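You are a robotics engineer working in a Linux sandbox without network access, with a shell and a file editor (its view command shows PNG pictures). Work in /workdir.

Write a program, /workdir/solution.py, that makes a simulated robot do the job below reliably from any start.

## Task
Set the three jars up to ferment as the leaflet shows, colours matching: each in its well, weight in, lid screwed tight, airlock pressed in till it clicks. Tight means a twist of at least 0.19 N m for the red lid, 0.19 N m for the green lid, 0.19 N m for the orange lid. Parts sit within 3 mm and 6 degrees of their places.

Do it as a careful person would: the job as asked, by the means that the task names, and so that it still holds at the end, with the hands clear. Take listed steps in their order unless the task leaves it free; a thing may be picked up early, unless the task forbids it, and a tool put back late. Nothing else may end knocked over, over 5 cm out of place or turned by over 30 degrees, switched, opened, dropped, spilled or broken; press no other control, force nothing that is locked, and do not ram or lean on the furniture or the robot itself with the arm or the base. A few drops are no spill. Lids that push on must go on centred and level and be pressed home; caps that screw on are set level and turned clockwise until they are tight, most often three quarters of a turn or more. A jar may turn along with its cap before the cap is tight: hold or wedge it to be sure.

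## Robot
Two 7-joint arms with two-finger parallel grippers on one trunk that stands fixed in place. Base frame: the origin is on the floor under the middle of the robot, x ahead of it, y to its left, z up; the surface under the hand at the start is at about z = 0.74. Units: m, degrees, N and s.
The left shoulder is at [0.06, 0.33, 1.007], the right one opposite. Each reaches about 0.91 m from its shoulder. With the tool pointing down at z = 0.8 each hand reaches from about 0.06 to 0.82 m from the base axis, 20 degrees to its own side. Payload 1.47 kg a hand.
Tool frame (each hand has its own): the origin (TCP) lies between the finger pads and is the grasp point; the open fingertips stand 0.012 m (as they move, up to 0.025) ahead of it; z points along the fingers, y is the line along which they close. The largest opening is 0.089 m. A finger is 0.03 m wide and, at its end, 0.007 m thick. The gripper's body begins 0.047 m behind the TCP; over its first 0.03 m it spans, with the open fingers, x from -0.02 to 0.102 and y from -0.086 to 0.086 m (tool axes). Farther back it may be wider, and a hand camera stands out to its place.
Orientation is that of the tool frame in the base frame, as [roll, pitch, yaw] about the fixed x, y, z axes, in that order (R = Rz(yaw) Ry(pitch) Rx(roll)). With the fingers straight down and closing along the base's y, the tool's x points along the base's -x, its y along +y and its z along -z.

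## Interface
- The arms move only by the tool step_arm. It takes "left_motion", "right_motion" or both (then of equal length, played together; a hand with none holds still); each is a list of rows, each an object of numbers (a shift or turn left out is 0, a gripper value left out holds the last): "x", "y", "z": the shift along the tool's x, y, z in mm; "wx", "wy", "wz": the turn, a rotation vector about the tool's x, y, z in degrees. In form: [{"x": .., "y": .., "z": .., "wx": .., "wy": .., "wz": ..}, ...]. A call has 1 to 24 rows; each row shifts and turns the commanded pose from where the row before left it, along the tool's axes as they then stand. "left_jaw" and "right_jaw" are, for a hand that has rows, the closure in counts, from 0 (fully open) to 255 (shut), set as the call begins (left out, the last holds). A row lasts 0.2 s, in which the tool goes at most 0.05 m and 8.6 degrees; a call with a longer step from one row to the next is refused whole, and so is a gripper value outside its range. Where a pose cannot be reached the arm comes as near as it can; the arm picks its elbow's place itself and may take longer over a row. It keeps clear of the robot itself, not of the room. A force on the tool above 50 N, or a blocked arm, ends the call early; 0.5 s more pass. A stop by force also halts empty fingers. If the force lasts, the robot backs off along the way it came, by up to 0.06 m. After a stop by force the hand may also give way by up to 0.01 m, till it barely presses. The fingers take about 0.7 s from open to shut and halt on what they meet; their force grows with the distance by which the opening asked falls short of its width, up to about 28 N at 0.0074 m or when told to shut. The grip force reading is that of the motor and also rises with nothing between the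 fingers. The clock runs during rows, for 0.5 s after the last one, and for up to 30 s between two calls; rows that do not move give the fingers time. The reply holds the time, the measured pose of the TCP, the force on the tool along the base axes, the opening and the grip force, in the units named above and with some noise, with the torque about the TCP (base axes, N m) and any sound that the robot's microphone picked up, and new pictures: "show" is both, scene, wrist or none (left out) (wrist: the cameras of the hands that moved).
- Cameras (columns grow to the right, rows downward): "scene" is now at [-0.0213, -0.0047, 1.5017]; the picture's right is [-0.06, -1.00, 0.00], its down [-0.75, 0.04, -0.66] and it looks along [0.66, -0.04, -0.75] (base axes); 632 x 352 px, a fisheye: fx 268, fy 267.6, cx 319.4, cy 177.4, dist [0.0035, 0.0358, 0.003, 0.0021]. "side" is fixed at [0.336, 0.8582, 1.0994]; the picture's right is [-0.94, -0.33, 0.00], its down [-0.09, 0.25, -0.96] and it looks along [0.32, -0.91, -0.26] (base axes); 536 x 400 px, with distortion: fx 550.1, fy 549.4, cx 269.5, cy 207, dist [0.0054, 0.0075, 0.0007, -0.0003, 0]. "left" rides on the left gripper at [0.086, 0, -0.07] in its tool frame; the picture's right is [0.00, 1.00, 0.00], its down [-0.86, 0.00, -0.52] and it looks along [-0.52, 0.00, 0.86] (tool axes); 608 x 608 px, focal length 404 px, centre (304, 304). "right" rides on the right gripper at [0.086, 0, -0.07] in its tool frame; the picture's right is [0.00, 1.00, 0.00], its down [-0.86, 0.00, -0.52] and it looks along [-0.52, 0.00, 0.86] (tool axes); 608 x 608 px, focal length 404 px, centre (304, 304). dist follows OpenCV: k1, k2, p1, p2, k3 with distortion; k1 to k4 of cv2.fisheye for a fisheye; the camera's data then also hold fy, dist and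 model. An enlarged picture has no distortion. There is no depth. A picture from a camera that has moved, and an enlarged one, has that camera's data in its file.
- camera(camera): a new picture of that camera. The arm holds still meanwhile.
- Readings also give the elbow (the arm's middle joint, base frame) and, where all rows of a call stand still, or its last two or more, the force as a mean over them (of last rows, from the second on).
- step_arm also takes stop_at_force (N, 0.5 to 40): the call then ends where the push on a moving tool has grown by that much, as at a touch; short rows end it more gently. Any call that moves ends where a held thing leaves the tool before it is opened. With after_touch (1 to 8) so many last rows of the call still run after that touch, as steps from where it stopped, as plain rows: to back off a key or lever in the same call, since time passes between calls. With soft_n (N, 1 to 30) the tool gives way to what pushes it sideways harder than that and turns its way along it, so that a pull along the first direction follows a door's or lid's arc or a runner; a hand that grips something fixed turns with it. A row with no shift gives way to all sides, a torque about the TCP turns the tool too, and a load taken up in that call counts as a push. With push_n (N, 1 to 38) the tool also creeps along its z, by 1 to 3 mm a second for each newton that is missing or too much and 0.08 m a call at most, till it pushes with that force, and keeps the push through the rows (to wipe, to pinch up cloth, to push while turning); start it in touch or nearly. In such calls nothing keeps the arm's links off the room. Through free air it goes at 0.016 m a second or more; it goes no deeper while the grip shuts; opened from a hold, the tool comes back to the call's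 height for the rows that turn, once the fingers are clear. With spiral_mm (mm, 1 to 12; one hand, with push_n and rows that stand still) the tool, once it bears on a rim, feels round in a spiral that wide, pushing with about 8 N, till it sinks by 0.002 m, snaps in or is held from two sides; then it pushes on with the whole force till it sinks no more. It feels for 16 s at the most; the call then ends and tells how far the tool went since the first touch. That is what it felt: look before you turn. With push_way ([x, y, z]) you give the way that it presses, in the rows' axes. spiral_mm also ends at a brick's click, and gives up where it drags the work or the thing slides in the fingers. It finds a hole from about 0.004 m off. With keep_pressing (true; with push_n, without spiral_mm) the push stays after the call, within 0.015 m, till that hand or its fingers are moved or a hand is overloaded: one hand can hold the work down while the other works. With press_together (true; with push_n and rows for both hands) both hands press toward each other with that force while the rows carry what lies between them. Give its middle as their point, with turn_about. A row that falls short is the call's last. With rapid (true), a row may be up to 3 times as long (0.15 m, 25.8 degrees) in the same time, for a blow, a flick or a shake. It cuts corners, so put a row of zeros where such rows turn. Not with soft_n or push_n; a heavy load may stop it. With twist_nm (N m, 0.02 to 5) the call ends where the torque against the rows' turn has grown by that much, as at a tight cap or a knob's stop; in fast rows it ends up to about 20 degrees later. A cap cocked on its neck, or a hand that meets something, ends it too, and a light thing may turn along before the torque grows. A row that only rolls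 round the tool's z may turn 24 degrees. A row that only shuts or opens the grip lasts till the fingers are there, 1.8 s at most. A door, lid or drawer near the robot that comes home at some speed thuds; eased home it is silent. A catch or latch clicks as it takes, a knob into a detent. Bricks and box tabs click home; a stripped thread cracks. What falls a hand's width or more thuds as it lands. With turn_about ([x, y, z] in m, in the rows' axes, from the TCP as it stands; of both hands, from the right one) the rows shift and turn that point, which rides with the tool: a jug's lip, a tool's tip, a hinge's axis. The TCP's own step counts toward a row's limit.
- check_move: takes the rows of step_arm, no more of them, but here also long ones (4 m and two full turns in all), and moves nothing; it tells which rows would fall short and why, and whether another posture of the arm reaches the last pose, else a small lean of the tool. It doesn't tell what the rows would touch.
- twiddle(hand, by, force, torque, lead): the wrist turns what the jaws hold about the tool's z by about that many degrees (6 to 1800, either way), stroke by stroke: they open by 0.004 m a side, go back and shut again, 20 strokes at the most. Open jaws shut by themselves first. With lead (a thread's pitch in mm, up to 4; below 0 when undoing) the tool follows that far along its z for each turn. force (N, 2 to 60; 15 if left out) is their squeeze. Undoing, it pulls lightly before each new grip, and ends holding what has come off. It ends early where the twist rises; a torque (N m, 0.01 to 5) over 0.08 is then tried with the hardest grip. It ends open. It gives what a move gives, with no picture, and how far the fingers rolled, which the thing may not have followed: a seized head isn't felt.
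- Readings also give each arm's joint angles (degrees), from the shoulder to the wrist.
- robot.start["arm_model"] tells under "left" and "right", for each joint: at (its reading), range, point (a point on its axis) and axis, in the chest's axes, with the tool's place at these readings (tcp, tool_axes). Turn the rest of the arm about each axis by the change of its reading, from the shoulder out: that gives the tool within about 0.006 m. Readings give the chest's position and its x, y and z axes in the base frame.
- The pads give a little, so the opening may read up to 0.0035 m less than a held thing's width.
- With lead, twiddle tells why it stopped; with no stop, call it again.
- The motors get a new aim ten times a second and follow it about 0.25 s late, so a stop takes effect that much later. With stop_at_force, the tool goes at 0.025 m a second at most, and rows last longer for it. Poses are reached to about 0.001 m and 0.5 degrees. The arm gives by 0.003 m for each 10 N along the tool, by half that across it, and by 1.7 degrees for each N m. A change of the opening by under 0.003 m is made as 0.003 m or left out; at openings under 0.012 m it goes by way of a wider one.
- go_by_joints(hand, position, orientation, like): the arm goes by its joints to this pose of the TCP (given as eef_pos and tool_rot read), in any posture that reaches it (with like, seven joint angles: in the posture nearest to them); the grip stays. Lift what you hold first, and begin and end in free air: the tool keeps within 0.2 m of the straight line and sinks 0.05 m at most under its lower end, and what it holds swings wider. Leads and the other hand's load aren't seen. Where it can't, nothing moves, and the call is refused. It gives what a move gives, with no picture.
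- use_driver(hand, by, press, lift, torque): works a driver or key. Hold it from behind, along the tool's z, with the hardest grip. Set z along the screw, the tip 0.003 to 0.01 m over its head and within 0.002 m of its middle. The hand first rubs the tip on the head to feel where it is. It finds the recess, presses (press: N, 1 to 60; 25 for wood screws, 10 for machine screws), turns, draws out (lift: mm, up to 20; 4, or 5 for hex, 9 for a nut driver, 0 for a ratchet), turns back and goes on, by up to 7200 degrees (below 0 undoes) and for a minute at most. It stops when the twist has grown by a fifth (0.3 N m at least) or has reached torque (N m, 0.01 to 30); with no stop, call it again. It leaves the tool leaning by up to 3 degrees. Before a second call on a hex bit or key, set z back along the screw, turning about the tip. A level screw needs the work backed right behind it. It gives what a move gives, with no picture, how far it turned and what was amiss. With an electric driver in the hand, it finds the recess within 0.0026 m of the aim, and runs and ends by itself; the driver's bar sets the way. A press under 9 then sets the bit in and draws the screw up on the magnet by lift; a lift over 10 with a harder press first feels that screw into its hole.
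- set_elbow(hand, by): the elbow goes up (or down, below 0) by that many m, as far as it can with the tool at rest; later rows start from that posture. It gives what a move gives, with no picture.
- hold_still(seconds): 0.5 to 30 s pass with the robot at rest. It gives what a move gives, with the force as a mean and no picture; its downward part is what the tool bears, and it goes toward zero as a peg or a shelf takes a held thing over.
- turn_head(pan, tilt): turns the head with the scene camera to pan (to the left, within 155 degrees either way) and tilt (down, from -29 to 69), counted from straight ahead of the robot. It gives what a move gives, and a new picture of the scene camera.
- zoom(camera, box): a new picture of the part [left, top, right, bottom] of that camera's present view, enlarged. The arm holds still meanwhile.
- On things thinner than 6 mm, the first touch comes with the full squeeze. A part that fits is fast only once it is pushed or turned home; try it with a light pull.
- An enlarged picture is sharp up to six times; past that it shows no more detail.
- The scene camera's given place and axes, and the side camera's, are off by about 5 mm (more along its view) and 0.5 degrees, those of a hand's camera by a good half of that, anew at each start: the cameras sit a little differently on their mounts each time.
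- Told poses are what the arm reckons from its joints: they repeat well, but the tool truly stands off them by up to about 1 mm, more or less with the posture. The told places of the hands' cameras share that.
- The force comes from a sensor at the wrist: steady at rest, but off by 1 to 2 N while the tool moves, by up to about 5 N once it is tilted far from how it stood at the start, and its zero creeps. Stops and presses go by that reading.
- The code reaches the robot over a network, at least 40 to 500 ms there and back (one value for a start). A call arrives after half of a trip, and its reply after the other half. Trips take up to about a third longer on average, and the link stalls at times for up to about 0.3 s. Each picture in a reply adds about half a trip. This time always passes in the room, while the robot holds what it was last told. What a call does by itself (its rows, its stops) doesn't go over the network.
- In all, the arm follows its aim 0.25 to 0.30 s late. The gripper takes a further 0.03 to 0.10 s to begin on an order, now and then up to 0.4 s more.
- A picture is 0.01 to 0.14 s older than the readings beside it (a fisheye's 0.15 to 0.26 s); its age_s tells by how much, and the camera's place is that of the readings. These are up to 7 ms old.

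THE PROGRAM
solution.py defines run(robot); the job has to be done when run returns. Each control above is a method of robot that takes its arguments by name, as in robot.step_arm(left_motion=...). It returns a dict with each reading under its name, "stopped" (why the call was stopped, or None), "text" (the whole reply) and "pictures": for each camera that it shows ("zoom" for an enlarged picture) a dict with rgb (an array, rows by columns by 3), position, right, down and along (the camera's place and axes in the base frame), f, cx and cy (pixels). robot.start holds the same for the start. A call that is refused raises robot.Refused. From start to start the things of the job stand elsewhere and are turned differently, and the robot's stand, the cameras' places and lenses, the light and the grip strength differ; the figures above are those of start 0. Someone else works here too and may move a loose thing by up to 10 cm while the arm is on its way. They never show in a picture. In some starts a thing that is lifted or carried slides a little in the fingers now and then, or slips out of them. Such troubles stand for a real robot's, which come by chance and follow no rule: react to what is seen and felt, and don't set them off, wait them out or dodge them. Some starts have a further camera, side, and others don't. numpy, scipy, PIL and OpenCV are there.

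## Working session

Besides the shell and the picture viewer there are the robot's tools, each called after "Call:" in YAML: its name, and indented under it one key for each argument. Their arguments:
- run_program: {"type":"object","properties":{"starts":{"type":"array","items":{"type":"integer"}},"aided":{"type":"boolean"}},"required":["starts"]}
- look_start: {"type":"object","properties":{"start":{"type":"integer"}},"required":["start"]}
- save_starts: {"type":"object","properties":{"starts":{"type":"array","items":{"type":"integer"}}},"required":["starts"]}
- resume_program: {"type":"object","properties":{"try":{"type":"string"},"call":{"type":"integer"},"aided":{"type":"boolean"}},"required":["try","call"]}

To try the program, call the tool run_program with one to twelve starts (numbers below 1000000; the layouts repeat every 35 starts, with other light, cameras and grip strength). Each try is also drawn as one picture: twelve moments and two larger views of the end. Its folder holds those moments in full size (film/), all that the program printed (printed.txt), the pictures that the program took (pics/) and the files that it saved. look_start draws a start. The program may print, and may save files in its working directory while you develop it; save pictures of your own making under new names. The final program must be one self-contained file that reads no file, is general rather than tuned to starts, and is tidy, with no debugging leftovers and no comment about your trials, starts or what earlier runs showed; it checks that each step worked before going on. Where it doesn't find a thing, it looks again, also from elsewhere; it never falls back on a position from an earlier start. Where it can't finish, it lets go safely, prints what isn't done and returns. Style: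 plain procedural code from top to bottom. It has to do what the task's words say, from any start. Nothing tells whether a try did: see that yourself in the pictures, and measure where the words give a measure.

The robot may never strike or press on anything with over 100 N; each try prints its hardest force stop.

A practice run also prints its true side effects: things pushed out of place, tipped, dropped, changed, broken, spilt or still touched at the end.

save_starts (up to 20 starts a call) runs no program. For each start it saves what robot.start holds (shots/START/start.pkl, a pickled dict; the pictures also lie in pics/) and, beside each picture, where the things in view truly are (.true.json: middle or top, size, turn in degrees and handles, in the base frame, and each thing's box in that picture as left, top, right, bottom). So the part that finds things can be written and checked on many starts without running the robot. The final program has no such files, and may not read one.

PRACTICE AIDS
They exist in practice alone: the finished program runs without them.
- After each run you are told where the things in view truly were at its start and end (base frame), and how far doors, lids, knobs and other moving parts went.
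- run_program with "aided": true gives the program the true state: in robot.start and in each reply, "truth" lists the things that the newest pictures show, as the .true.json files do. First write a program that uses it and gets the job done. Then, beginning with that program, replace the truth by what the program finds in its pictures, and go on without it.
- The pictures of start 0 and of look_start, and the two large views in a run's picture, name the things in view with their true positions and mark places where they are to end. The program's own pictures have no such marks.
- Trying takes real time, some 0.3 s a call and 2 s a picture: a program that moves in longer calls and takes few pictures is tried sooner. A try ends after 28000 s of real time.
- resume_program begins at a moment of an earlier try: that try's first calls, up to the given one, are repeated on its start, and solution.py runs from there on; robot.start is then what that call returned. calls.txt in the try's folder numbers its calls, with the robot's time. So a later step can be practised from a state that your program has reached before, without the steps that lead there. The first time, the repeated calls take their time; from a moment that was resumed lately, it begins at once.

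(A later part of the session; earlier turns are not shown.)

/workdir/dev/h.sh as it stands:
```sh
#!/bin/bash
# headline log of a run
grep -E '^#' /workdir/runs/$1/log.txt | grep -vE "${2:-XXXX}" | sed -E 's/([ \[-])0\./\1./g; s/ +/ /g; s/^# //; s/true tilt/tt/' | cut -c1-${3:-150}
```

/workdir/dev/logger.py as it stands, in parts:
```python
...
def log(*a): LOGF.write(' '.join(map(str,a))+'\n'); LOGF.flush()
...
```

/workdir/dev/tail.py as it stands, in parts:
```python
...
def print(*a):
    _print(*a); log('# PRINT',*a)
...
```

Call:
run_program:
  starts: [214,215,216,217,218,219,220,221,222,223,224,225]
  aided: true

```text
start 214: the program ran to its end; ended at 1285 s after 746 calls; force stops 0; side effects: none; picture: runs/044_start214/film.png
truly, at the start (base frame, m): jar board middle [0.685, -0.05, 0.754], turned -90.0 degrees; beet jar middle [0.807, 0.297, 0.794], turned -118.0 degrees; glass weight middle [0.482, 0.294, 0.751], turned -129.0 degrees; bean jar middle [0.661, 0.299, 0.794], turned -125.0 degrees; glass weight middle [0.572, 0.256, 0.751], turned -92.0 degrees; carrot jar middle [0.708, 0.175, 0.794], turned -99.0 degrees; glass weight middle [0.543, 0.183, 0.751], turned -111.0 degrees; red lid middle [0.605, -0.448, 0.75], turned -66.0 degrees; red airlock middle [0.704, -0.353, 0.793], turned -97.0 degrees; green lid middle [0.569, -0.332, 0.75], turned -86.0 degrees; green airlock middle [0.695, -0.422, 0.793], turned -97.0 degrees; orange lid middle [0.565, -0.202, 0.75], turned -109.0 degrees; orange airlock middle [0.712, -0.283, 0.793], turned -97.0 degrees; airlock stand middle [0.704, -0.353, 0.754], turned -97.0 degrees
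truly, at the end (base frame, m): jar board middle [0.686, -0.049, 0.754], turned -90.0 degrees; beet jar middle [0.687, 0.057, 0.802], turned -147.0 degrees; glass weight middle [0.687, -0.049, 0.829], turned 171.0 degrees; bean jar middle [0.686, -0.048, 0.802], turned -166.0 degrees; glass weight middle [0.686, 0.057, 0.829], turned -106.0 degrees; carrot jar middle [0.687, -0.153, 0.802], turned -105.0 degrees; glass weight middle [0.686, -0.154, 0.829], turned -115.0 degrees; red lid middle [0.687, 0.057, 0.854], turned -66.0 degrees; red airlock middle [0.687, 0.057, 0.89], turned -125.0 degrees; green lid middle [0.686, -0.048, 0.854], turned -141.0 degrees; green airlock middle [0.686, -0.048, 0.89], turned -57.0 degrees; orange lid middle [0.687, -0.153, 0.854], turned -119.0 degrees; orange airlock middle [0.687, -0.153, 0.89], turned -107.0 degrees
The orange weight: the fingers did not close on it.
The orange weight: the fingers did not close on it.
The orange weight: the fingers did not close on it.
The orange weight: it is nowhere to be seen.
The red lid: it does not go into its place.
All three jars are set up.
calls 746 t 1284.6 real 1625 cpu 89

start 215: the program ran to its end; ended at 985 s after 527 calls; force stops 0; side effects: none; picture: runs/044_start215/film.png
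truly, at the start (base frame, m): jar board middle [0.685, -0.05, 0.754], turned -90.0 degrees; beet jar middle [0.866, 0.218, 0.794], turned -49.0 degrees; glass weight middle [0.617, 0.293, 0.751], turned -126.0 degrees; bean jar middle [0.714, 0.328, 0.794], turned -86.0 degrees; glass weight middle [0.487, 0.106, 0.751], turned -115.0 degrees; carrot jar middle [0.676, 0.186, 0.794], turned -93.0 degrees; glass weight middle [0.562, 0.088, 0.751], turned -120.0 degrees; red lid middle [0.593, -0.463, 0.75], turned -108.0 degrees; red airlock middle [0.756, -0.336, 0.793], turned -90.0 degrees; green lid middle [0.539, -0.335, 0.75], turned -77.0 degrees; green airlock middle [0.757, -0.406, 0.793], turned -90.0 degrees; orange lid middle [0.667, -0.298, 0.75], turned -102.0 degrees; orange airlock middle [0.756, -0.266, 0.793], turned -90.0 degrees
truly, at the end (base frame, m): jar board middle [0.687, -0.049, 0.754], turned -90.0 degrees; beet jar middle [0.687, 0.057, 0.802], turned -60.0 degrees; glass weight middle [0.688, 0.057, 0.829], turned -153.0 degrees; bean jar middle [0.687, -0.048, 0.802], turned -116.0 degrees; glass weight middle [0.688, -0.153, 0.829], turned -148.0 degrees; carrot jar middle [0.688, -0.154, 0.802], turned -119.0 degrees; glass weight middle [0.687, -0.048, 0.829], turned -125.0 degrees; red lid middle [0.687, 0.057, 0.854], turned -108.0 degrees; red airlock middle [0.687, 0.057, 0.89], turned 2.0 degrees; green lid middle [0.687, -0.048, 0.854], turned -94.0 degrees; green airlock middle [0.687, -0.048, 0.89], turned -58.0 degrees; orange lid middle [0.688, -0.154, 0.854], turned 77.0 degrees; orange airlock middle [0.688, -0.154, 0.89], turned -60.0 degrees
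All three jars are set up.
calls 527 t 984.4 real 1309 cpu 58

start 216: the program ran to its end; ended at 955 s after 576 calls; force stops 0; side effects: none; picture: runs/044_start216/film.png
truly, at the start (base frame, m): jar board middle [0.723, -0.047, 0.754], turned -84.0 degrees; beet jar middle [0.816, 0.284, 0.794], turned -49.0 degrees; glass weight middle [0.589, 0.301, 0.751], turned -93.0 degrees; bean jar middle [0.721, 0.389, 0.794], turned -86.0 degrees; glass weight middle [0.492, 0.143, 0.751], turned -96.0 degrees; carrot jar middle [0.662, 0.231, 0.794], turned -96.0 degrees; glass weight middle [0.552, 0.073, 0.751], turned -125.0 degrees; red lid middle [0.445, -0.32, 0.75], turned -122.0 degrees; red airlock middle [0.707, -0.345, 0.793], turned -86.0 degrees; green lid middle [0.601, -0.372, 0.75], turned -77.0 degrees; green airlock middle [0.712, -0.415, 0.793], turned -86.0 degrees; orange lid middle [0.505, -0.135, 0.75], turned -122.0 degrees; orange airlock middle [0.701, -0.276, 0.793], turned -86.0 degrees
truly, at the end (base frame, m): jar board middle [0.724, -0.046, 0.754], turned -84.0 degrees; beet jar middle [0.712, 0.059, 0.802], turned -76.0 degrees; glass weight middle [0.711, 0.06, 0.829], turned -121.0 degrees; bean jar middle [0.724, -0.047, 0.802], turned -117.0 degrees; glass weight middle [0.724, -0.047, 0.829], turned -120.0 degrees; carrot jar middle [0.736, -0.15, 0.802], turned -122.0 degrees; glass weight middle [0.736, -0.15, 0.829], turned -161.0 degrees; red lid middle [0.712, 0.059, 0.854], turned -135.0 degrees; red airlock middle [0.712, 0.059, 0.89], turned 5.0 degrees; green lid middle [0.724, -0.047, 0.854], turned -65.0 degrees; green airlock middle [0.724, -0.047, 0.89], turned -48.0 degrees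; orange lid middle [0.736, -0.15, 0.854], turned -177.0 degrees; orange airlock middle [0.736, -0.15, 0.89], turned -71.0 degrees
All three jars are set up.
calls 576 t 954.8 real 1290 cpu 57

start 217: the program ran to its end; ended at 1038 s after 585 calls; force stops 0; side effects: none; picture: runs/044_start217/film.png
truly, at the start (base frame, m): jar board middle [0.685, -0.05, 0.754], turned -90.0 degrees; beet jar middle [0.854, 0.179, 0.794], turned -82.0 degrees; glass weight middle [0.543, 0.327, 0.751], turned -86.0 degrees; bean jar middle [0.789, 0.372, 0.794], turned -88.0 degrees; glass weight middle [0.49, 0.206, 0.751], turned -54.0 degrees; carrot jar middle [0.66, 0.201, 0.794], turned -82.0 degrees; glass weight middle [0.554, 0.015, 0.751], turned -50.0 degrees; red lid middle [0.562, -0.454, 0.75], turned -98.0 degrees; red airlock middle [0.727, -0.398, 0.793], turned -95.0 degrees; green lid middle [0.549, -0.354, 0.75], turned -67.0 degrees; green airlock middle [0.721, -0.468, 0.793], turned -95.0 degrees; orange lid middle [0.51, -0.226, 0.75], turned -111.0 degrees; orange airlock middle [0.734, -0.329, 0.793], turned -95.0 degrees
truly, at the end (base frame, m): jar board middle [0.687, -0.049, 0.754], turned -90.0 degrees; beet jar middle [0.686, 0.057, 0.802], turned -105.0 degrees; glass weight middle [0.686, 0.057, 0.829], turned -123.0 degrees; bean jar middle [0.687, -0.048, 0.802], turned -128.0 degrees; glass weight middle [0.687, -0.048, 0.829], turned -84.0 degrees; carrot jar middle [0.687, -0.153, 0.802], turned -128.0 degrees; glass weight middle [0.687, -0.152, 0.829], turned -97.0 degrees; red lid middle [0.686, 0.057, 0.854], turned -96.0 degrees; red airlock middle [0.686, 0.057, 0.89], turned -122.0 degrees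; green lid middle [0.687, -0.048, 0.854], turned -89.0 degrees; green airlock middle [0.687, -0.048, 0.89], turned -56.0 degrees; orange lid middle [0.687, -0.153, 0.854], turned -153.0 degrees; orange airlock middle [0.687, -0.153, 0.89], turned -80.0 degrees; airlock stand middle [0.727, -0.398, 0.754], turned -95.0 degrees
The orange jar: it is no longer there.
All three jars are set up.
calls 585 t 1038.0 real 1389 cpu 54

start 218: the program ran to its end; ended at 1130 s after 598 calls; force stops 0; side effects: none; picture: runs/044_start218/film.png
truly, at the start (base frame, m): jar board middle [0.701, -0.048, 0.754], turned -89.0 degrees; beet jar middle [0.817, 0.167, 0.794], turned -74.0 degrees; glass weight middle [0.467, 0.237, 0.751], turned -91.0 degrees; bean jar middle [0.831, 0.31, 0.794], turned -57.0 degrees; glass weight middle [0.539, 0.262, 0.751], turned -72.0 degrees; carrot jar middle [0.673, 0.223, 0.794], turned -98.0 degrees; glass weight middle [0.589, 0.184, 0.751], turned -58.0 degrees; red lid middle [0.455, -0.345, 0.75], turned -128.0 degrees; red airlock middle [0.694, -0.401, 0.793], turned -100.0 degrees; green lid middle [0.556, -0.377, 0.75], turned -77.0 degrees; green airlock middle [0.682, -0.47, 0.793], turned -100.0 degrees; orange lid middle [0.597, -0.135, 0.75], turned -118.0 degrees; orange airlock middle [0.707, -0.332, 0.793], turned -100.0 degrees
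truly, at the end (base frame, m): jar board middle [0.703, -0.047, 0.754], turned -89.0 degrees; beet jar middle [0.702, 0.059, 0.802], turned -85.0 degrees; glass weight middle [0.706, -0.151, 0.829], turned -135.0 degrees; bean jar middle [0.704, -0.046, 0.802], turned -89.0 degrees; glass weight middle [0.702, 0.058, 0.829], turned -83.0 degrees; carrot jar middle [0.707, -0.151, 0.802], turned -116.0 degrees; glass weight middle [0.705, -0.046, 0.829], turned -88.0 degrees; red lid middle [0.702, 0.059, 0.854], turned -138.0 degrees; red airlock middle [0.702, 0.059, 0.89], turned -131.0 degrees; green lid middle [0.704, -0.046, 0.854], turned -108.0 degrees; green airlock middle [0.704, -0.046, 0.89], turned -61.0 degrees; orange lid middle [0.707, -0.151, 0.854], turned 56.0 degrees; orange airlock middle [0.707, -0.151, 0.89], turned -86.0 degrees; airlock stand middle [0.694, -0.401, 0.754], turned -100.0 degrees
The green jar: it slipped out of the fingers.
All three jars are set up.
calls 598 t 1130.2 real 1446 cpu 73

start 219: the program ran to its end; ended at 1051 s after 638 calls; force stops 0; side effects: none; picture: runs/044_start219/film.png
truly, at the start (base frame, m): jar board middle [0.726, -0.051, 0.754], turned -91.0 degrees; beet jar middle [0.804, 0.309, 0.794], turned -80.0 degrees; glass weight middle [0.525, 0.324, 0.751], turned -93.0 degrees; bean jar middle [0.646, 0.392, 0.794], turned -123.0 degrees; glass weight middle [0.562, 0.233, 0.751], turned -91.0 degrees; carrot jar middle [0.751, 0.215, 0.794], turned -96.0 degrees; glass weight middle [0.488, 0.036, 0.751], turned -85.0 degrees; red lid middle [0.439, -0.378, 0.75], turned -111.0 degrees; red airlock middle [0.738, -0.363, 0.793], turned -89.0 degrees; green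 lid middle [0.616, -0.345, 0.75], turned -101.0 degrees; green airlock middle [0.739, -0.433, 0.793], turned -89.0 degrees; orange lid middle [0.537, -0.226, 0.75], turned -87.0 degrees; orange airlock middle [0.736, -0.293, 0.793], turned -89.0 degrees; airlock stand middle [0.738, -0.363, 0.754], turned -89.0 degrees; leaflet middle [0.952, -0.175, 0.873], turned -93.0 degrees
truly, at the end (base frame, m): jar board middle [0.726, -0.05, 0.754], turned -91.0 degrees; beet jar middle [0.729, 0.056, 0.802], turned -101.0 degrees; glass weight middle [0.727, 0.055, 0.829], turned -115.0 degrees; bean jar middle [0.727, -0.049, 0.802], turned -154.0 degrees; glass weight middle [0.727, -0.049, 0.829], turned -120.0 degrees; carrot jar middle [0.724, -0.155, 0.802], turned -136.0 degrees; glass weight middle [0.725, -0.154, 0.829], turned -120.0 degrees; red lid middle [0.729, 0.056, 0.854], turned -119.0 degrees; red airlock middle [0.729, 0.056, 0.89], turned 1.0 degrees; green lid middle [0.727, -0.049, 0.854], turned -119.0 degrees; green airlock middle [0.727, -0.049, 0.89], turned -51.0 degrees; orange lid middle [0.724, -0.155, 0.854], turned -127.0 degrees; orange airlock middle [0.724, -0.155, 0.89], turned -74.0 degrees
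All three jars are set up.
calls 638 t 1051.4 real 1451 cpu 63

start 220: the program ran to its end; ended at 971 s after 537 calls; force stops 0; side effects: none; picture: runs/044_start220/film.png
truly, at the start (base frame, m): jar board middle [0.722, -0.059, 0.754], turned -90.0 degrees; beet jar middle [0.836, 0.237, 0.794], turned -53.0 degrees; glass weight middle [0.45, 0.264, 0.751], turned -59.0 degrees; bean jar middle [0.693, 0.292, 0.794], turned -72.0 degrees; glass weight middle [0.588, 0.253, 0.751], turned -100.0 degrees; carrot jar middle [0.707, 0.172, 0.794], turned -98.0 degrees; glass weight middle [0.542, 0.029, 0.751], turned -106.0 degrees; red lid middle [0.494, -0.393, 0.75], turned -122.0 degrees; red airlock middle [0.732, -0.361, 0.793], turned -69.0 degrees; green lid middle [0.615, -0.38, 0.75], turned -84.0 degrees; green airlock middle [0.757, -0.427, 0.793], turned -69.0 degrees; orange lid middle [0.566, -0.134, 0.75], turned -57.0 degrees; orange airlock middle [0.708, -0.296, 0.793], turned -69.0 degrees
truly, at the end (base frame, m): jar board middle [0.724, -0.058, 0.754], turned -90.0 degrees; beet jar middle [0.724, 0.048, 0.802], turned -82.0 degrees; glass weight middle [0.724, -0.058, 0.829], turned -98.0 degrees; bean jar middle [0.724, -0.057, 0.802], turned -105.0 degrees; glass weight middle [0.722, 0.047, 0.829], turned -114.0 degrees; carrot jar middle [0.724, -0.163, 0.802], turned -151.0 degrees; glass weight middle [0.724, -0.164, 0.829], turned -123.0 degrees; red lid middle [0.724, 0.048, 0.854], turned -121.0 degrees; red airlock middle [0.724, 0.048, 0.89], turned 5.0 degrees; green lid middle [0.724, -0.057, 0.854], turned -72.0 degrees; green airlock middle [0.724, -0.057, 0.89], turned -33.0 degrees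; orange lid middle [0.724, -0.163, 0.854], turned -96.0 degrees; orange airlock middle [0.724, -0.163, 0.89], turned -69.0 degrees
All three jars are set up.
calls 537 t 971.2 real 1297 cpu 59

start 221: the program ran to its end; ended at 1109 s after 626 calls; force stops 0; side effects: none; picture: runs/044_start221/film.png
truly, at the start (base frame, m): jar board middle [0.685, -0.05, 0.754], turned -90.0 degrees; beet jar middle [0.866, 0.288, 0.794], turned -93.0 degrees; glass weight middle [0.585, 0.315, 0.751], turned -86.0 degrees; bean jar middle [0.745, 0.387, 0.794], turned -82.0 degrees; glass weight middle [0.511, 0.218, 0.751], turned -87.0 degrees; carrot jar middle [0.807, 0.092, 0.794], turned -66.0 degrees; glass weight middle [0.675, 0.227, 0.751], turned -61.0 degrees; red lid middle [0.501, -0.376, 0.75], turned -75.0 degrees; red airlock middle [0.756, -0.375, 0.793], turned -70.0 degrees; green lid middle [0.632, -0.373, 0.75], turned -108.0 degrees; green airlock middle [0.78, -0.441, 0.793], turned -70.0 degrees; orange lid middle [0.529, -0.212, 0.75], turned -78.0 degrees; orange airlock middle [0.732, -0.309, 0.793], turned -70.0 degrees
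truly, at the end (base frame, m): jar board middle [0.687, -0.049, 0.754], turned -90.0 degrees; beet jar middle [0.686, 0.057, 0.802], turned -125.0 degrees; glass weight middle [0.686, 0.056, 0.829], turned -111.0 degrees; bean jar middle [0.688, -0.048, 0.802], turned -144.0 degrees; glass weight middle [0.688, -0.153, 0.829], turned -127.0 degrees; carrot jar middle [0.687, -0.153, 0.802], turned -95.0 degrees; glass weight middle [0.689, -0.049, 0.829], turned -95.0 degrees; red lid middle [0.686, 0.057, 0.854], turned -91.0 degrees; red airlock middle [0.686, 0.057, 0.89], turned 3.0 degrees; green lid middle [0.688, -0.048, 0.854], turned -97.0 degrees; green airlock middle [0.688, -0.048, 0.89], turned -31.0 degrees; orange lid middle [0.687, -0.153, 0.854], turned -123.0 degrees; orange airlock middle [0.687, -0.153, 0.89], turned -53.0 degrees
The green jar: it slipped out of the fingers.
All three jars are set up.
calls 626 t 1108.7 real 1453 cpu 77

start 222: the program ran to its end; ended at 1026 s after 551 calls; force stops 0; side effects: none; picture: runs/044_start222/film.png
truly, at the start (base frame, m): jar board middle [0.685, -0.05, 0.754], turned -90.0 degrees; beet jar middle [0.876, 0.27, 0.794], turned -47.0 degrees; glass weight middle [0.675, 0.242, 0.751], turned -74.0 degrees; bean jar middle [0.637, 0.409, 0.794], turned -114.0 degrees; glass weight middle [0.501, 0.239, 0.751], turned -85.0 degrees; carrot jar middle [0.827, 0.108, 0.794], turned -68.0 degrees; glass weight middle [0.503, 0.097, 0.751], turned -80.0 degrees; red lid middle [0.645, -0.493, 0.75], turned -92.0 degrees; red airlock middle [0.74, -0.364, 0.793], turned -80.0 degrees; green lid middle [0.607, -0.379, 0.75], turned -53.0 degrees; green airlock middle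 [0.752, -0.433, 0.793], turned -80.0 degrees; orange lid middle [0.521, -0.201, 0.75], turned -65.0 degrees; orange airlock middle [0.728, -0.295, 0.793], turned -80.0 degrees; airlock stand middle [0.74, -0.364, 0.754], turned -80.0 degrees
truly, at the end (base frame, m): jar board middle [0.686, -0.049, 0.754], turned -90.0 degrees; beet jar middle [0.686, 0.057, 0.802], turned -75.0 degrees; glass weight middle [0.686, 0.056, 0.829], turned 123.0 degrees; bean jar middle [0.687, -0.048, 0.802], turned -167.0 degrees; glass weight middle [0.686, -0.048, 0.829], turned -115.0 degrees; carrot jar middle [0.688, -0.154, 0.802], turned -87.0 degrees; glass weight middle [0.688, -0.154, 0.829], turned -111.0 degrees; red lid middle [0.686, 0.057, 0.854], turned -91.0 degrees; red airlock middle [0.686, 0.057, 0.89], turned -2.0 degrees; green lid middle [0.687, -0.048, 0.854], turned -43.0 degrees; green airlock middle [0.687, -0.048, 0.89], turned -41.0 degrees; orange lid middle [0.688, -0.154, 0.854], turned -104.0 degrees; orange airlock middle [0.688, -0.154, 0.89], turned -64.0 degrees
The red weight: it slipped out of the fingers.
All three jars are set up.
calls 551 t 1026.2 real 1357 cpu 69

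start 223: the program ran to its end; ended at 1135 s after 556 calls; force stops 0; side effects: none; picture: runs/044_start223/film.png
truly, at the start (base frame, m): jar board middle [0.698, -0.043, 0.754], turned -87.0 degrees; beet jar middle [0.85, 0.201, 0.794], turned -87.0 degrees; glass weight middle [0.591, 0.315, 0.751], turned -92.0 degrees; bean jar middle [0.666, 0.41, 0.794], turned -122.0 degrees; glass weight middle [0.663, 0.224, 0.751], turned -117.0 degrees; carrot jar middle [0.751, 0.198, 0.794], turned -84.0 degrees; glass weight middle [0.525, 0.172, 0.751], turned -100.0 degrees; red lid middle [0.564, -0.423, 0.75], turned -98.0 degrees; red airlock middle [0.716, -0.398, 0.793], turned -104.0 degrees; green lid middle [0.489, -0.292, 0.75], turned -68.0 degrees; green airlock middle [0.7, -0.466, 0.793], turned -104.0 degrees; orange lid middle [0.575, -0.195, 0.75], turned -114.0 degrees; orange airlock middle [0.733, -0.33, 0.793], turned -104.0 degrees
truly, at the end (base frame, m): jar board middle [0.699, -0.042, 0.754], turned -87.0 degrees; beet jar middle [0.695, 0.063, 0.802], turned -102.0 degrees; glass weight middle [0.696, 0.062, 0.829], turned -123.0 degrees; bean jar middle [0.7, -0.042, 0.802], turned -170.0 degrees; glass weight middle [0.699, -0.042, 0.829], turned -157.0 degrees; carrot jar middle [0.704, -0.146, 0.802], turned -110.0 degrees; glass weight middle [0.704, -0.145, 0.829], turned -134.0 degrees; red lid middle [0.695, 0.063, 0.854], turned -96.0 degrees; red airlock middle [0.695, 0.063, 0.89], turned -115.0 degrees; green lid middle [0.7, -0.042, 0.854], turned -86.0 degrees; green airlock middle [0.7, -0.042, 0.89], turned -63.0 degrees; orange lid middle [0.704, -0.146, 0.854], turned -125.0 degrees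; orange airlock middle [0.704, -0.146, 0.89], turned -87.0 degrees; airlock stand middle [0.716, -0.398, 0.754], turned -104.0 degrees
All three jars are set up.
calls 556 t 1134.6 real 1447 cpu 63

start 224: the program ran to its end; ended at 963 s after 566 calls; force stops 0; side effects: none; picture: runs/044_start224/film.png
truly, at the start (base frame, m): jar board middle [0.705, -0.047, 0.754], turned -87.0 degrees; beet jar middle [0.82, 0.27, 0.794], turned -88.0 degrees; glass weight middle [0.706, 0.366, 0.751], turned -117.0 degrees; bean jar middle [0.817, 0.402, 0.794], turned -80.0 degrees; glass weight middle [0.603, 0.279, 0.751], turned -64.0 degrees; carrot jar middle [0.7, 0.229, 0.794], turned -123.0 degrees; glass weight middle [0.507, 0.117, 0.751], turned -88.0 degrees; red lid middle [0.448, -0.343, 0.75], turned -69.0 degrees; red airlock middle [0.725, -0.341, 0.793], turned -83.0 degrees; green lid middle [0.578, -0.346, 0.75], turned -126.0 degrees; green airlock middle [0.733, -0.411, 0.793], turned -83.0 degrees; orange lid middle [0.55, -0.195, 0.75], turned -98.0 degrees; orange airlock middle [0.717, -0.272, 0.793], turned -83.0 degrees; airlock stand middle [0.725, -0.341, 0.754], turned -83.0 degrees
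truly, at the end (base frame, m): jar board middle [0.705, -0.046, 0.754], turned -87.0 degrees; beet jar middle [0.7, 0.06, 0.802], turned -113.0 degrees; glass weight middle [0.698, 0.06, 0.829], turned -146.0 degrees; bean jar middle [0.706, -0.045, 0.802], turned -116.0 degrees; glass weight middle [0.706, -0.044, 0.829], turned -123.0 degrees; carrot jar middle [0.709, -0.151, 0.802], turned -152.0 degrees; glass weight middle [0.709, -0.151, 0.829], turned -123.0 degrees; red lid middle [0.7, 0.06, 0.854], turned -84.0 degrees; red airlock middle [0.7, 0.06, 0.89], turned 9.0 degrees; green lid middle [0.706, -0.045, 0.854], turned -147.0 degrees; green airlock middle [0.706, -0.045, 0.89], turned -58.0 degrees; orange lid middle [0.709, -0.151, 0.854], turned -140.0 degrees; orange airlock middle [0.709, -0.151, 0.89], turned -98.0 degrees
All three jars are set up.
calls 566 t 962.5 real 1317 cpu 65

start 225: the program ran to its end; ended at 964 s after 544 calls; force stops 0; side effects: none; picture: runs/044_start225/film.png
truly, at the start (base frame, m): jar board middle [0.721, -0.048, 0.754], turned -90.0 degrees; beet jar middle [0.846, 0.23, 0.794], turned -86.0 degrees; glass weight middle [0.503, 0.299, 0.751], turned -84.0 degrees; bean jar middle [0.695, 0.322, 0.794], turned -63.0 degrees; glass weight middle [0.481, 0.183, 0.751], turned -116.0 degrees; carrot jar middle [0.724, 0.187, 0.794], turned -117.0 degrees; glass weight middle [0.613, 0.057, 0.751], turned -108.0 degrees; red lid middle [0.457, -0.339, 0.75], turned -63.0 degrees; red airlock middle [0.741, -0.402, 0.793], turned -99.0 degrees; green lid middle [0.64, -0.374, 0.75], turned -62.0 degrees; green airlock middle [0.73, -0.471, 0.793], turned -99.0 degrees; orange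 lid middle [0.557, -0.268, 0.75], turned -99.0 degrees; orange airlock middle [0.752, -0.333, 0.793], turned -99.0 degrees
truly, at the end (base frame, m): jar board middle [0.721, -0.047, 0.754], turned -90.0 degrees; beet jar middle [0.722, 0.059, 0.802], turned -114.0 degrees; glass weight middle [0.722, 0.059, 0.829], turned -110.0 degrees; bean jar middle [0.721, -0.046, 0.802], turned -108.0 degrees; glass weight middle [0.719, -0.15, 0.829], turned -146.0 degrees; carrot jar middle [0.722, -0.151, 0.802], turned -152.0 degrees; glass weight middle [0.721, -0.046, 0.829], turned 94.0 degrees; red lid middle [0.722, 0.059, 0.854], turned -76.0 degrees; red airlock middle [0.722, 0.059, 0.89], turned -128.0 degrees; green lid middle [0.721, -0.046, 0.854], turned 57.0 degrees; green airlock middle [0.721, -0.046, 0.89], turned -60.0 degrees; orange lid middle [0.722, -0.151, 0.854], turned -126.0 degrees; orange airlock middle [0.722, -0.151, 0.89], turned -84.0 degrees
All three jars are set up.
calls 544 t 963.4 real 1272 cpu 59
```

```bash
cd /workdir/dev; ./h.sh 044_start214 "survey|mount|stand|jar \[" 150 | sed -n '1,200p' | awk '/LOOK weight_is_in False orange/{p=1} /LOOK lid_is_tight False green/{p=0} p' ; python3 t38.py 044 | cut -c1-170; python3 t37.py 044 | head -8
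```

```text
LOOK weight_is_in False orange
locate left True orange weight [.5436 .1827 .74 ] tilt .0 sc .91 sup 1.00 err [ .6 -.3 . ] tt 0 z .74
grip orange weight left off 2 lean 0 cost 100 RELAY
picked orange weight [.5433 .1834 .74 ] tilt .0 sc .91 sup 1.00 err [-.7 -.6 . ] tt 0 z .74
inspect [-.3 . 41.6] lean -.2 best .78 err [ .1 .5 -.8] tt 0 z .791
put down orange weight [.5207 .1599 .7401] tilt .1 sc .91 sup 1.00 err [ .7 -.1 .1] tt 0 z .74
locate right True orange weight [.5198 .1586 .74 ] tilt .0 sc .90 sup 1.00 err [-.2 -1.4 . ] tt 0 z .74
grip orange weight right off -2 lean 0 cost 0 direct
PRINT The orange weight: the fingers did not close on it.
RECOVER
LOOK weight_is_in False orange
locate right True orange weight [.5174 .1607 .74 ] tilt .0 sc .89 sup 1.00 err [-.6 -1.3 -. ] tt 0 z .74
grip orange weight right off 28 lean 0 cost 3 direct
PRINT The orange weight: the fingers did not close on it.
RECOVER
LOOK weight_is_in False orange
locate right True orange weight [.5138 .1623 .74 ] tilt .0 sc .90 sup .99 err [-1.2 -.7 . ] tt 0 z .74
dragged orange weight [.519 .1429 .74 ] tilt .0 sc .90 sup .99 err [-7. 15.9 . ] tt 0 z .74
locate right True orange weight [.5255 .1257 .74 ] tilt .0 sc .90 sup 1.00 err [-.5 -1.3 -. ] tt 0 z .74
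grip orange weight right off 1 lean 0 cost 0 direct
PRINT The orange weight: the fingers did not close on it.
RECOVER
LOOK weight_is_in False orange
locate right False orange weight [.5263 .1252 .74 ] tilt .0 sc .90 sup 1.00 err [-1.7 -.8 -. ] tt 0 z .74
PRINT The orange weight: it is nowhere to be seen.
RECOVER
LOOK weight_is_in False orange
locate right True orange weight [.5267 .1247 .74 ] tilt .0 sc .90 sup 1.00 err [-1.3 -1.3 -. ] tt 0 z .74
grip orange weight right off -29 lean 0 cost 3 direct
picked orange weight [.5274 .124 .74 ] tilt .0 sc .90 sup 1.00 err [-.6 -1. -. ] tt 0 z .74
inspect [-.2 .5 41.5] lean -.1 best .77 err [-.1 -1.6 -.2] tt 0 z .79
inspect [-.2 .5 41.5] lean -.1 best .63 err [ .1 -1.4 -.2] tt 0 z .871
LOOK weight_is_in True orange weight [ .6839 -.1568 .818 ] tilt .0 sc .90 sup 1.00 err [-.1 -1.8 . ] tt 0 z .818
LOOK lid_is_tight False red
locate right True red lid [ .6035 -.4483 .74 ] tilt .0 sc .91 sup .87 err [-1.5 -.3 . ] tt 0 z .74
grip red lid right off -3 lean 27 cost 5 direct
picked red lid [ .6027 -.4493 .74 ] tilt .0 sc .91 sup .87 err [-2.3 -.3 . ] tt 0 z .74
inspect [-9.7 .9 27.4] lean 27.2 best .67 err [-2.5 -.8 -.5] tt 0 z .791
inspect [-8.9 .7 27.4] lean 27.2 best .86 err [ .7 -2.7 -.1] tt 1 z .879
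inspect [-10.2 .5 27.3] lean 27.2 best .87 err [ .4 -2. .3] tt 1 z .859
inspect [-9.4 .5 27.3] lean 27.2 best .86 err [ 1.2 -2.5 .2] tt 0 z .861
PRINT The red lid: it does not go into its place.
RECOVER
inspect [-10. .5 27.3] lean 27.2 best .85 err [ 1.1 -1.9 .2] tt 0 z .88
put down red lid [.5389 .0597 .7397] tilt .3 sc .91 sup .87 err [-1.1 -2.2 -.3] tt 0 z .74
LOOK lid_is_tight False red
locate right True red lid [.5383 .0611 .74 ] tilt .0 sc .89 sup .86 err [-1.7 -.9 . ] tt 0 z .74
grip red lid right off 6 lean 12 cost 1 direct
picked red lid [.5394 .0601 .74 ] tilt .0 sc .89 sup .86 err [-1.6 -.9 . ] tt 0 z .74
inspect [-7. .7 25.9] lean 12.0 best .93 err [-.1 -1.4 -.1] tt 1 z .803
inspect [-7.1 .6 26.2] lean 12.0 best .92 err [ .9 -1.5 -1.2] tt 1 z .88
tighten True [.19, .28, .31] F [-1.2 -.7 18.1]
LOOK lid_is_tight True red lid [.6856 .0544 .8434] tilt .7 sc .87 sup 1.00 err [-.2 -2.7 -.6] tt 0 z .844
36 looks [ 0 27  6  3]
red first est [-0.07 -0.1 ] [0.77 0.41] last est [-0.07 -0.1 ] [0.77 0.41] true [-0.17 -0.08] [0.99 0.76] err [ 0.1  -0.01] [0.34 0.41]
    lid_is_tightFalse 12 [-0.17 -0.08] 0.89 [1.41 1.41 1.41 1.41 2.24]
    lid_is_tightTrue 12 [-0.42 -0.25] 1.0 [1.41 1.41 2.   2.24 2.24]
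    airlock_is_homeTrue 12 [-0.5  -0.42] 0.98 [1.41 1.41 2.   2.24 2.24]
green first est [0.31 0.16] [0.84 1.06] last est [0.18 0.13] [0.61 0.5 ] true [0.25 0.17] [0.43 0.55] err [-0.07 -0.04] [0.29 0.42]
    lid_is_tightFalse 12 [0.08 0.08] 0.71 [1.   1.   1.   1.41 2.  ]
    lid_is_tightTrue 12 [ 0.17 -0.25] 0.74 [1.   1.   1.41 1.41 1.41]
    airlock_is_homeTrue 12 [ 0.25 -0.08] 0.65 [1. 1. 1. 1. 2.]
orange first est [0.34 0.18] [0.63 0.96] last est [0.16 0.08] [0.41 0.58] true [0.08 0.17] [0.28 0.55] err [ 0.08 -0.08] [0.36 0.34]
    lid_is_tightFalse 12 [0.25 0.17] 0.68 [1. 1. 1. 1. 2.]
    lid_is_tightTrue 12 [-0.17  0.08] 0.79 [1.   1.41 1.41 1.41 2.24]
    airlock_is_homeTrue 12 [-0.25  0.25] 0.91 [1.   1.   1.41 1.41 3.16]
last est [0.03 0.08 0.12 0.26 0.28 0.32 0.33 0.35 0.41 0.41 0.44 0.52 0.55 0.6
 0.62 0.67 0.71 0.72 0.77 0.81 0.84 0.86 0.86 0.9  1.   1.01 1.02 1.06
 1.1  1.11 1.16 1.17 1.21 1.23 1.23 1.36]
044_start215 green [array([0.91, 1.15]), array([-2.28,  1.08]), array([0.11, 0.03])]
044_start216 orange [array([ 2.07, -0.1 ]), array([-0.14, -0.54])]
044_start218 orange [array([0.24, 1.29]), array([0.84, 0.34])]
044_start219 green [array([-1.33,  2.04]), array([-0.52,  0.69])]
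044_start221 green [array([1.6 , 0.41]), array([0.66, 1.78]), array([ 1.34, -0.22])]
044_start222 green [array([ 1.28, -0.33]), array([-0.17,  0.41])]
044_start223 orange [array([0.09, 2.38]), array([ 0.89, -1.3 ]), array([-0.01,  0.02])]
044_start225 green [array([-0.45, -2.39]), array([-0.35, -0.38])]
044_start225 orange [array([ 0.34, -1.36]), array([-0.07,  1.23])]
2.2 044_start225 orange 1.0 -1.0 [0.9, 6.5, 7.1, 5.4, 6.4, 4.6, 5.0] lat 2.4 2.0->2.2
1.9 044_start223 red -7.0 0.0 [0.6, 6.8, 5.1, 6.4, 6.3, 4.6, 4.4] lat 2.6 1.0->2.2
1.6 044_start225 green -15.0 0.0 [0.5, 5.7, 5.8, 6.0, 6.5, 3.6, 4.6] lat 3.0 1.0->1.0
1.5 044_start223 green -3.0 0.0 [0.1, 6.3, 5.6, 4.7, 5.9, 3.9, 4.1] lat 3.3 1.0->1.0
1.4 044_start216 green -2.0 0.0 [0.2, 6.1, 6.7, 6.1, 5.0, 5.7, 3.4] lat 4.6 1.0->1.0
1.4 044_start224 orange -4.0 -1.0 [0.0, 6.7, 6.5, 6.8, 6.9, 4.1, 4.6] lat 3.4 0.0->1.4
1.4 044_start220 orange -1.0 0.0 [-0.7, 5.7, 6.1, 6.1, 6.8, 4.0, 4.0] lat 4.7 0.0->1.4
1.4 044_start218 red -3.0 1.0 [0.1, 4.9, 5.7, 5.5, 5.9, 5.3, 3.9] lat 3.1 1.4->0.0
```

```bash
cd /workdir/dev; grep -n "# mount" -A1 /workdir/runs/044_start214/log.txt | cut -c1-260; grep -n "did not close" -B7 /workdir/runs/044_start214/log.txt | cut -c1-190; grep -n "picked orange weight" -B5 /workdir/runs/044_start214/log.txt | cut -c1-190
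```

```text
29:# mount right [ 1.4  2.4 -4.7 -0.4 -2.  -5.3] shift [-0.004  -0.0038  0.    ] [array([0.6846, 0.0548, 0.768 ]), array([ 0.6841, -0.0502,  0.768 ]), array([ 0.6837, -0.1552,  0.768 ])]
30-   TRUE jar board [0.685, -0.05, 0.754] -90.0 0 [0.74, 0.768]
--
45:# mount left [-3.4  0.9 -2.3  9.3  3.6 -3.2] shift [-0.0027 -0.0036  0.    ] [array([0.6852, 0.055 , 0.768 ]), array([ 0.6855, -0.05  ,  0.768 ]), array([ 0.6857, -0.155 ,  0.768 ])]
46-   TRUE jar board [0.685, -0.05, 0.754] -90.0 0 [0.74, 0.768]
295-# grip orange weight right off -2 lean 0 cost 0 direct
296-192 365.5 r 0.5196 0.1582 0.9062 | -180.0 0.2 45.0 F 0.1 -0.3 0.1 T 0.04 0.01 0.01 g 0.036 q 27 49 34 60 -26 77 13
297-193 371.1 r 0.5194 0.1586 0.8005 | -180.0 0.1 45.0 F 0.1 0.0 0.2 T -0.01 0.01 0.01 g 0.036 q 27 55 31 68 -28 64 15
298-  PIC 194 right
299-195 372.2 r 0.5195 0.1586 0.8007 | -180.0 0.1 45.0 F 0.2 0.2 0.8 T -0.03 0.03 0.01 g 0.036 q 27 55 31 68 -28 64 15
300-196 373.7 r 0.5197 0.1587 0.7814 | -180.0 0.1 44.9 F -0.2 0.1 0.3 T -0.03 -0.02 0.01 g 0.036 q 26 57 32 68 -30 62 16
301-197 375.3 r 0.5199 0.1588 0.7833 | -180.0 0.0 45.2 F -0.1 -0.1 3.5 T 0.01 -0.02 0.01 g 0.0 q 26 57 32 68 -30 62 16
302:# PRINT The orange weight: the fingers did not close on it.
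--
317-# grip orange weight right off 28 lean 0 cost 3 direct
318-204 388.3 r 0.5167 0.1618 0.9056 | 180.0 0.1 75.0 F -0.3 0.2 0.2 T -0.02 -0.05 -0.01 g 0.036 q 26 50 38 60 -29 77 -14
319-205 393.1 r 0.516 0.1621 0.8018 | 180.0 0.1 75.0 F 0.0 -0.2 0.3 T 0.03 0.0 -0.01 g 0.036 q 25 57 37 67 -34 65 -11
320-  PIC 206 right
321-207 394.1 r 0.518 0.162 0.8021 | 180.0 0.0 75.0 F -0.2 -0.1 0.6 T 0.01 -0.03 0.0 g 0.036 q 25 57 37 67 -34 65 -12
322-208 395.8 r 0.5183 0.1617 0.7817 | 180.0 0.1 75.0 F -0.5 -0.2 0.4 T 0.02 -0.07 0.0 g 0.036 q 25 58 36 67 -34 63 -11
323-209 397.5 r 0.5183 0.1618 0.7831 | 180.0 0.0 75.0 F -0.2 -0.3 3.8 T 0.01 -0.02 0.01 g 0.0 q 25 58 36 67 -34 64 -11
324:# PRINT The orange weight: the fingers did not close on it.
--
361-# grip orange weight right off 1 lean 0 cost 0 direct
362-233 444.9 r 0.5244 0.1267 0.9059 | 180.0 -0.1 44.9 F -0.3 0.1 0.4 T -0.03 -0.05 0.0 g 0.036 q 22 44 35 70 -25 72 12
363-234 449.8 r 0.524 0.1264 0.8013 | 179.9 -0.1 44.9 F -0.1 0.2 0.1 T -0.02 0.0 0.0 g 0.036 q 22 50 32 76 -28 60 14
364-  PIC 235 right
365-236 450.9 r 0.5246 0.1261 0.8012 | 179.9 -0.2 44.9 F -0.5 -0.2 0.2 T 0.04 -0.06 0.0 g 0.036 q 22 50 32 76 -28 60 14
366-237 452.3 r 0.5251 0.126 0.782 | 179.9 -0.2 44.9 F -0.3 -0.3 0.0 T 0.05 -0.05 0.01 g 0.036 q 22 52 33 77 -30 58 15
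367-238 454.4 r 0.5252 0.1264 0.7835 | -179.7 0.1 44.9 F -0.4 0.0 2.8 T 0.01 -0.05 0.01 g 0.0 q 22 53 33 76 -30 59 15
368:# PRINT The orange weight: the fingers did not close on it.
274-178 333.6 l 0.5435 0.1832 0.8018 | 179.9 -0.3 -15.0 F 0.0 0.5 0.2 T -0.08 -0.02 -0.02 g 0.0355 q 9 20 7 120 -4 39 4
275-  PIC 179 left
276-180 334.7 l 0.5435 0.1832 0.8021 | 179.9 -0.3 -15.0 F 0.0 0.5 0.2 T -0.08 0.0 -0.01 g 0.0355 q 9 20 7 120 -4 39 4
277-181 336.4 l 0.5437 0.184 0.7819 | 179.9 -0.3 -15.0 F 0.1 0.5 0.2 T -0.09 0.0 -0.01 g 0.0355 q 9 22 7 120 -4 36 5
278-182 338.0 l 0.5438 0.1839 0.7818 | 179.8 0.2 -15.0 F 0.0 0.6 0.3 T -0.1 -0.01 -0.01 g 0.0136 q 9 23 7 120 -4 37 4
279:# picked orange weight [0.5433 0.1834 0.74  ] tilt 0.0 sc 0.91 sup 1.00 err [-0.7 -0.6  0. ] true tilt 0 z 0.74
--
432-284 525.8 r 0.5263 0.1253 0.8018 | 179.9 0.1 15.2 F -0.1 -0.7 0.2 T 0.11 -0.03 0.01 g 0.0355 q 26 49 26 76 -23 59 41
433-  PIC 285 right
434-286 526.9 r 0.5273 0.1239 0.8021 | 179.9 0.1 15.2 F -0.5 -0.5 0.2 T 0.08 -0.08 0.01 g 0.0355 q 25 49 26 76 -23 59 41
435-287 528.6 r 0.5267 0.1243 0.7811 | 179.9 0.1 15.2 F -0.3 -0.5 0.4 T 0.08 -0.04 0.01 g 0.0355 q 26 51 26 77 -24 57 41
436-288 530.0 r 0.5268 0.1244 0.7813 | 179.9 0.1 15.2 F -0.4 -0.1 0.8 T 0.05 -0.05 0.01 g 0.0131 q 26 51 26 76 -24 57 41
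437:# picked orange weight [0.5274 0.124  0.74  ] tilt 0.0 sc 0.90 sup 1.00 err [-0.6 -1.  -0. ] true tilt 0 z 0.74
```

```bash
cd /workdir/dev; grep -n "# dragged" -B16 /workdir/runs/044_start214/log.txt | cut -c1-150 | head -18; python3 - <<'E'
import glob,re,os,collections,numpy as np
R=collections.defaultdict(list)
for d in sorted(glob.glob('/workdir/runs/0[34]*_start*')):
    f=d+'/log.txt'
    if not os.path.exists(f): continue
    L=open(f).read().split('\n')
    for k,l in enumerate(L):
        ok=re.match(r'# picked \w+ weight .* tilt 0\.\d .*true tilt 0 z 0.74$',l); bad='weight: the fingers did not close' in l
        if ok or bad:
            p=L[k-1].split(); q=L[k-2].split()
            try: R[bool(ok),p[2]].append((os.path.basename(d),float(q[5]),float(p[5]),float(p[13])-float(q[13]),float(p[19]),float(p[8])))
            except Exception: pass
for k,v in R.items():
    A=np.array([x[1:] for x in v]); print(k,len(v),'z before',np.percentile(A[:,0],[1,50,99]),'rise',np.percentile(A[:,1]-A[:,0],[1,50,90,99]).round(4),'dF',np.percentile(A[:,2],[1,50,90,99]).round(1),'gap',np.percentile(A[:,3],[1,10,50,99]))
    if not k[0]: print(v)
    else: print(sorted(v,key=lambda x:x[4])[:8])
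E
```

```text
337-  refind orange weight [0.6545 0.0249 0.856 ] tilt 0.0 sc 0.00 sup 0.00 err [-29.5 -30.1  38. ] true tilt 0 z 0.818
338-# locate right True orange weight [0.5138 0.1623 0.74  ] tilt 0.0 sc 0.90 sup 0.99 err [-1.2 -0.7  0. ] true tilt 0 z 0.74
339-216 412.0 r 0.4199 -0.5995 1.0002 | 179.9 0.2 -36.8 F -0.4 -0.1 0.2 T 0.01 -0.06 0.0 g 0.0883 q -38 -4 1 116 0 68 0
340-217 415.9 l 0.5145 0.1631 0.9063 | 179.9 0.1 -20.0 F -0.2 0.6 0.5 T -0.09 -0.05 -0.01 g 0.0 q 10 6 10 119 -1 54 1
341-218 422.2 l 0.5146 0.1625 0.7893 | 179.9 0.1 -20.0 F -0.2 0.7 0.6 T -0.11 -0.03 -0.02 g 0.0 q 11 19 9 125 -4 36 3
342-219 423.3 l 0.5146 0.1623 0.7864 | 179.9 0.1 -20.0 F -0.5 0.6 1.6 T -0.08 -0.07 0.0 g 0.0 q 11 19 9 125 -4 35 3 stopped in row 2 (left hand): the 
343-220 424.2 l 0.5146 0.1623 0.7864 | 179.9 0.1 -20.0 F -1.1 0.7 3.1 T -0.04 -0.05 -0.01 g 0.0 q 11 19 9 125 -4 35 3
344-221 425.2 l 0.5168 0.1582 0.7863 | -179.9 0.0 -20.2 F -0.3 2.0 4.3 T -0.04 -0.06 -0.01 g 0.0 q 11 20 8 124 -5 36 4
345-222 426.3 l 0.5181 0.1531 0.7861 | -179.9 0.0 -20.2 F -1.0 2.6 5.0 T -0.06 -0.06 -0.02 g 0.0 q 12 20 9 123 -5 36 4
346-223 427.4 l 0.5192 0.1466 0.7862 | -179.9 0.1 -20.2 F -1.4 2.5 5.2 T -0.06 -0.01 0.0 g 0.0 q 12 21 9 122 -5 36 5
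347-224 428.4 l 0.5212 0.1412 0.7861 | -179.9 0.0 -20.2 F -0.9 2.9 5.7 T -0.05 -0.01 -0.01 g 0.0 q 13 21 9 121 -5 37 6
348-225 429.5 l 0.5228 0.1357 0.7862 | -179.9 0.0 -20.2 F -0.4 1.9 3.4 T -0.04 -0.05 -0.01 g 0.0 q 13 22 9 121 -5 37 6
349-226 430.6 l 0.5244 0.1302 0.7861 | -179.9 0.0 -20.2 F -1.4 2.6 5.3 T -0.04 -0.03 0.0 g 0.0 q 14 22 9 120 -6 37 7
350-227 431.6 l 0.5263 0.1238 0.7862 | -179.9 0.0 -20.3 F -0.3 0.9 3.3 T -0.08 -0.04 -0.01 g 0.0 q 14 23 9 119 -6 38 7
351-228 432.9 l 0.5263 0.1238 0.7862 | -179.9 0.0 -20.3 F -0.2 0.8 3.1 T -0.09 -0.04 -0.01 g 0.0 q 14 23 9 119 -6 37 7
352-229 434.9 l 0.5252 0.1244 0.906 | 180.0 0.0 -20.3 F -0.3 0.5 0.7 T -0.08 -0.05 -0.02 g 0.0 q 13 11 10 113 -2 55 5
353:# dragged orange weight [0.519  0.1429 0.74  ] tilt 0.0 sc 0.90 sup 0.99 err [-7.  15.9  0. ] true tilt 0 z 0.74
(True, 'l') 120 z before [0.780119 0.7813   0.7824  ] rise [-0.0004  0.0001  0.0003  0.0011] dF [-0.4  0.1  0.3  0.6] gap [0.0132 0.0135 0.0136 0.0137]
[('031_start81', 0.7821, 0.7822, -0.1, 0.0131, -0.1), ('034_start79', 0.7814, 0.7815, 0.0, 0.0132, -5.8), ('041_start175', 0.7824, 0.7821, 0.09999999999999998, 0.0132, -2.9), ('044_start224', 0.7817, 0.7818, 0.1, 0.0132, 0.1), ('034_start86', 0.7822, 0.7822, 0.1, 0.0133, 0.1), ('035_start159', 0.7817, 0.7817, 0.30000000000000004, 0.0134, -4.1), ('031_start71', 0.7817, 0.7818, -0.19999999999999998, 0.0135, -0.2), ('031_start71', 0.7817, 0.7815, -0.1, 0.0135, 0.3)]
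(True, 'r') 128 z before [0.780054 0.7814   0.782446] rise [-0.0004  0.0001  0.0004  0.0012] dF [-0.4  0.1  0.4  2.1] gap [0.0131 0.0135 0.0136 0.0137]
[('031_start81', 0.7813, 0.7812, 0.0, 0.0131, 0.1), ('044_start214', 0.7817, 0.7819, 0.6000000000000001, 0.0131, 0.0), ('044_start214', 0.7811, 0.7813, 0.4, 0.0131, 0.1), ('031_start87', 0.7815, 0.7821, -0.2, 0.0132, -4.9), ('041_start182', 0.7822, 0.7825, 0.2, 0.0132, 0.2), ('035_start150', 0.7822, 0.7824, 0.4, 0.0133, -0.1), ('041_start185', 0.7818, 0.782, 0.2, 0.0133, -5.3), ('044_start221', 0.7821, 0.7822, 0.4, 0.0133, -0.1)]
(False, 'r') 3 z before [0.781406 0.7817   0.781994] rise [0.0014 0.0015 0.0018 0.0019] dF [2.8 3.2 3.4 3.4] gap [0. 0. 0. 0.]
[('044_start214', 0.7814, 0.7833, 3.2, 0.0, 0.0), ('044_start214', 0.7817, 0.7831, 3.4, 0.0, 0.0), ('044_start214', 0.782, 0.7835, 2.8, 0.0, 0.1)]
```

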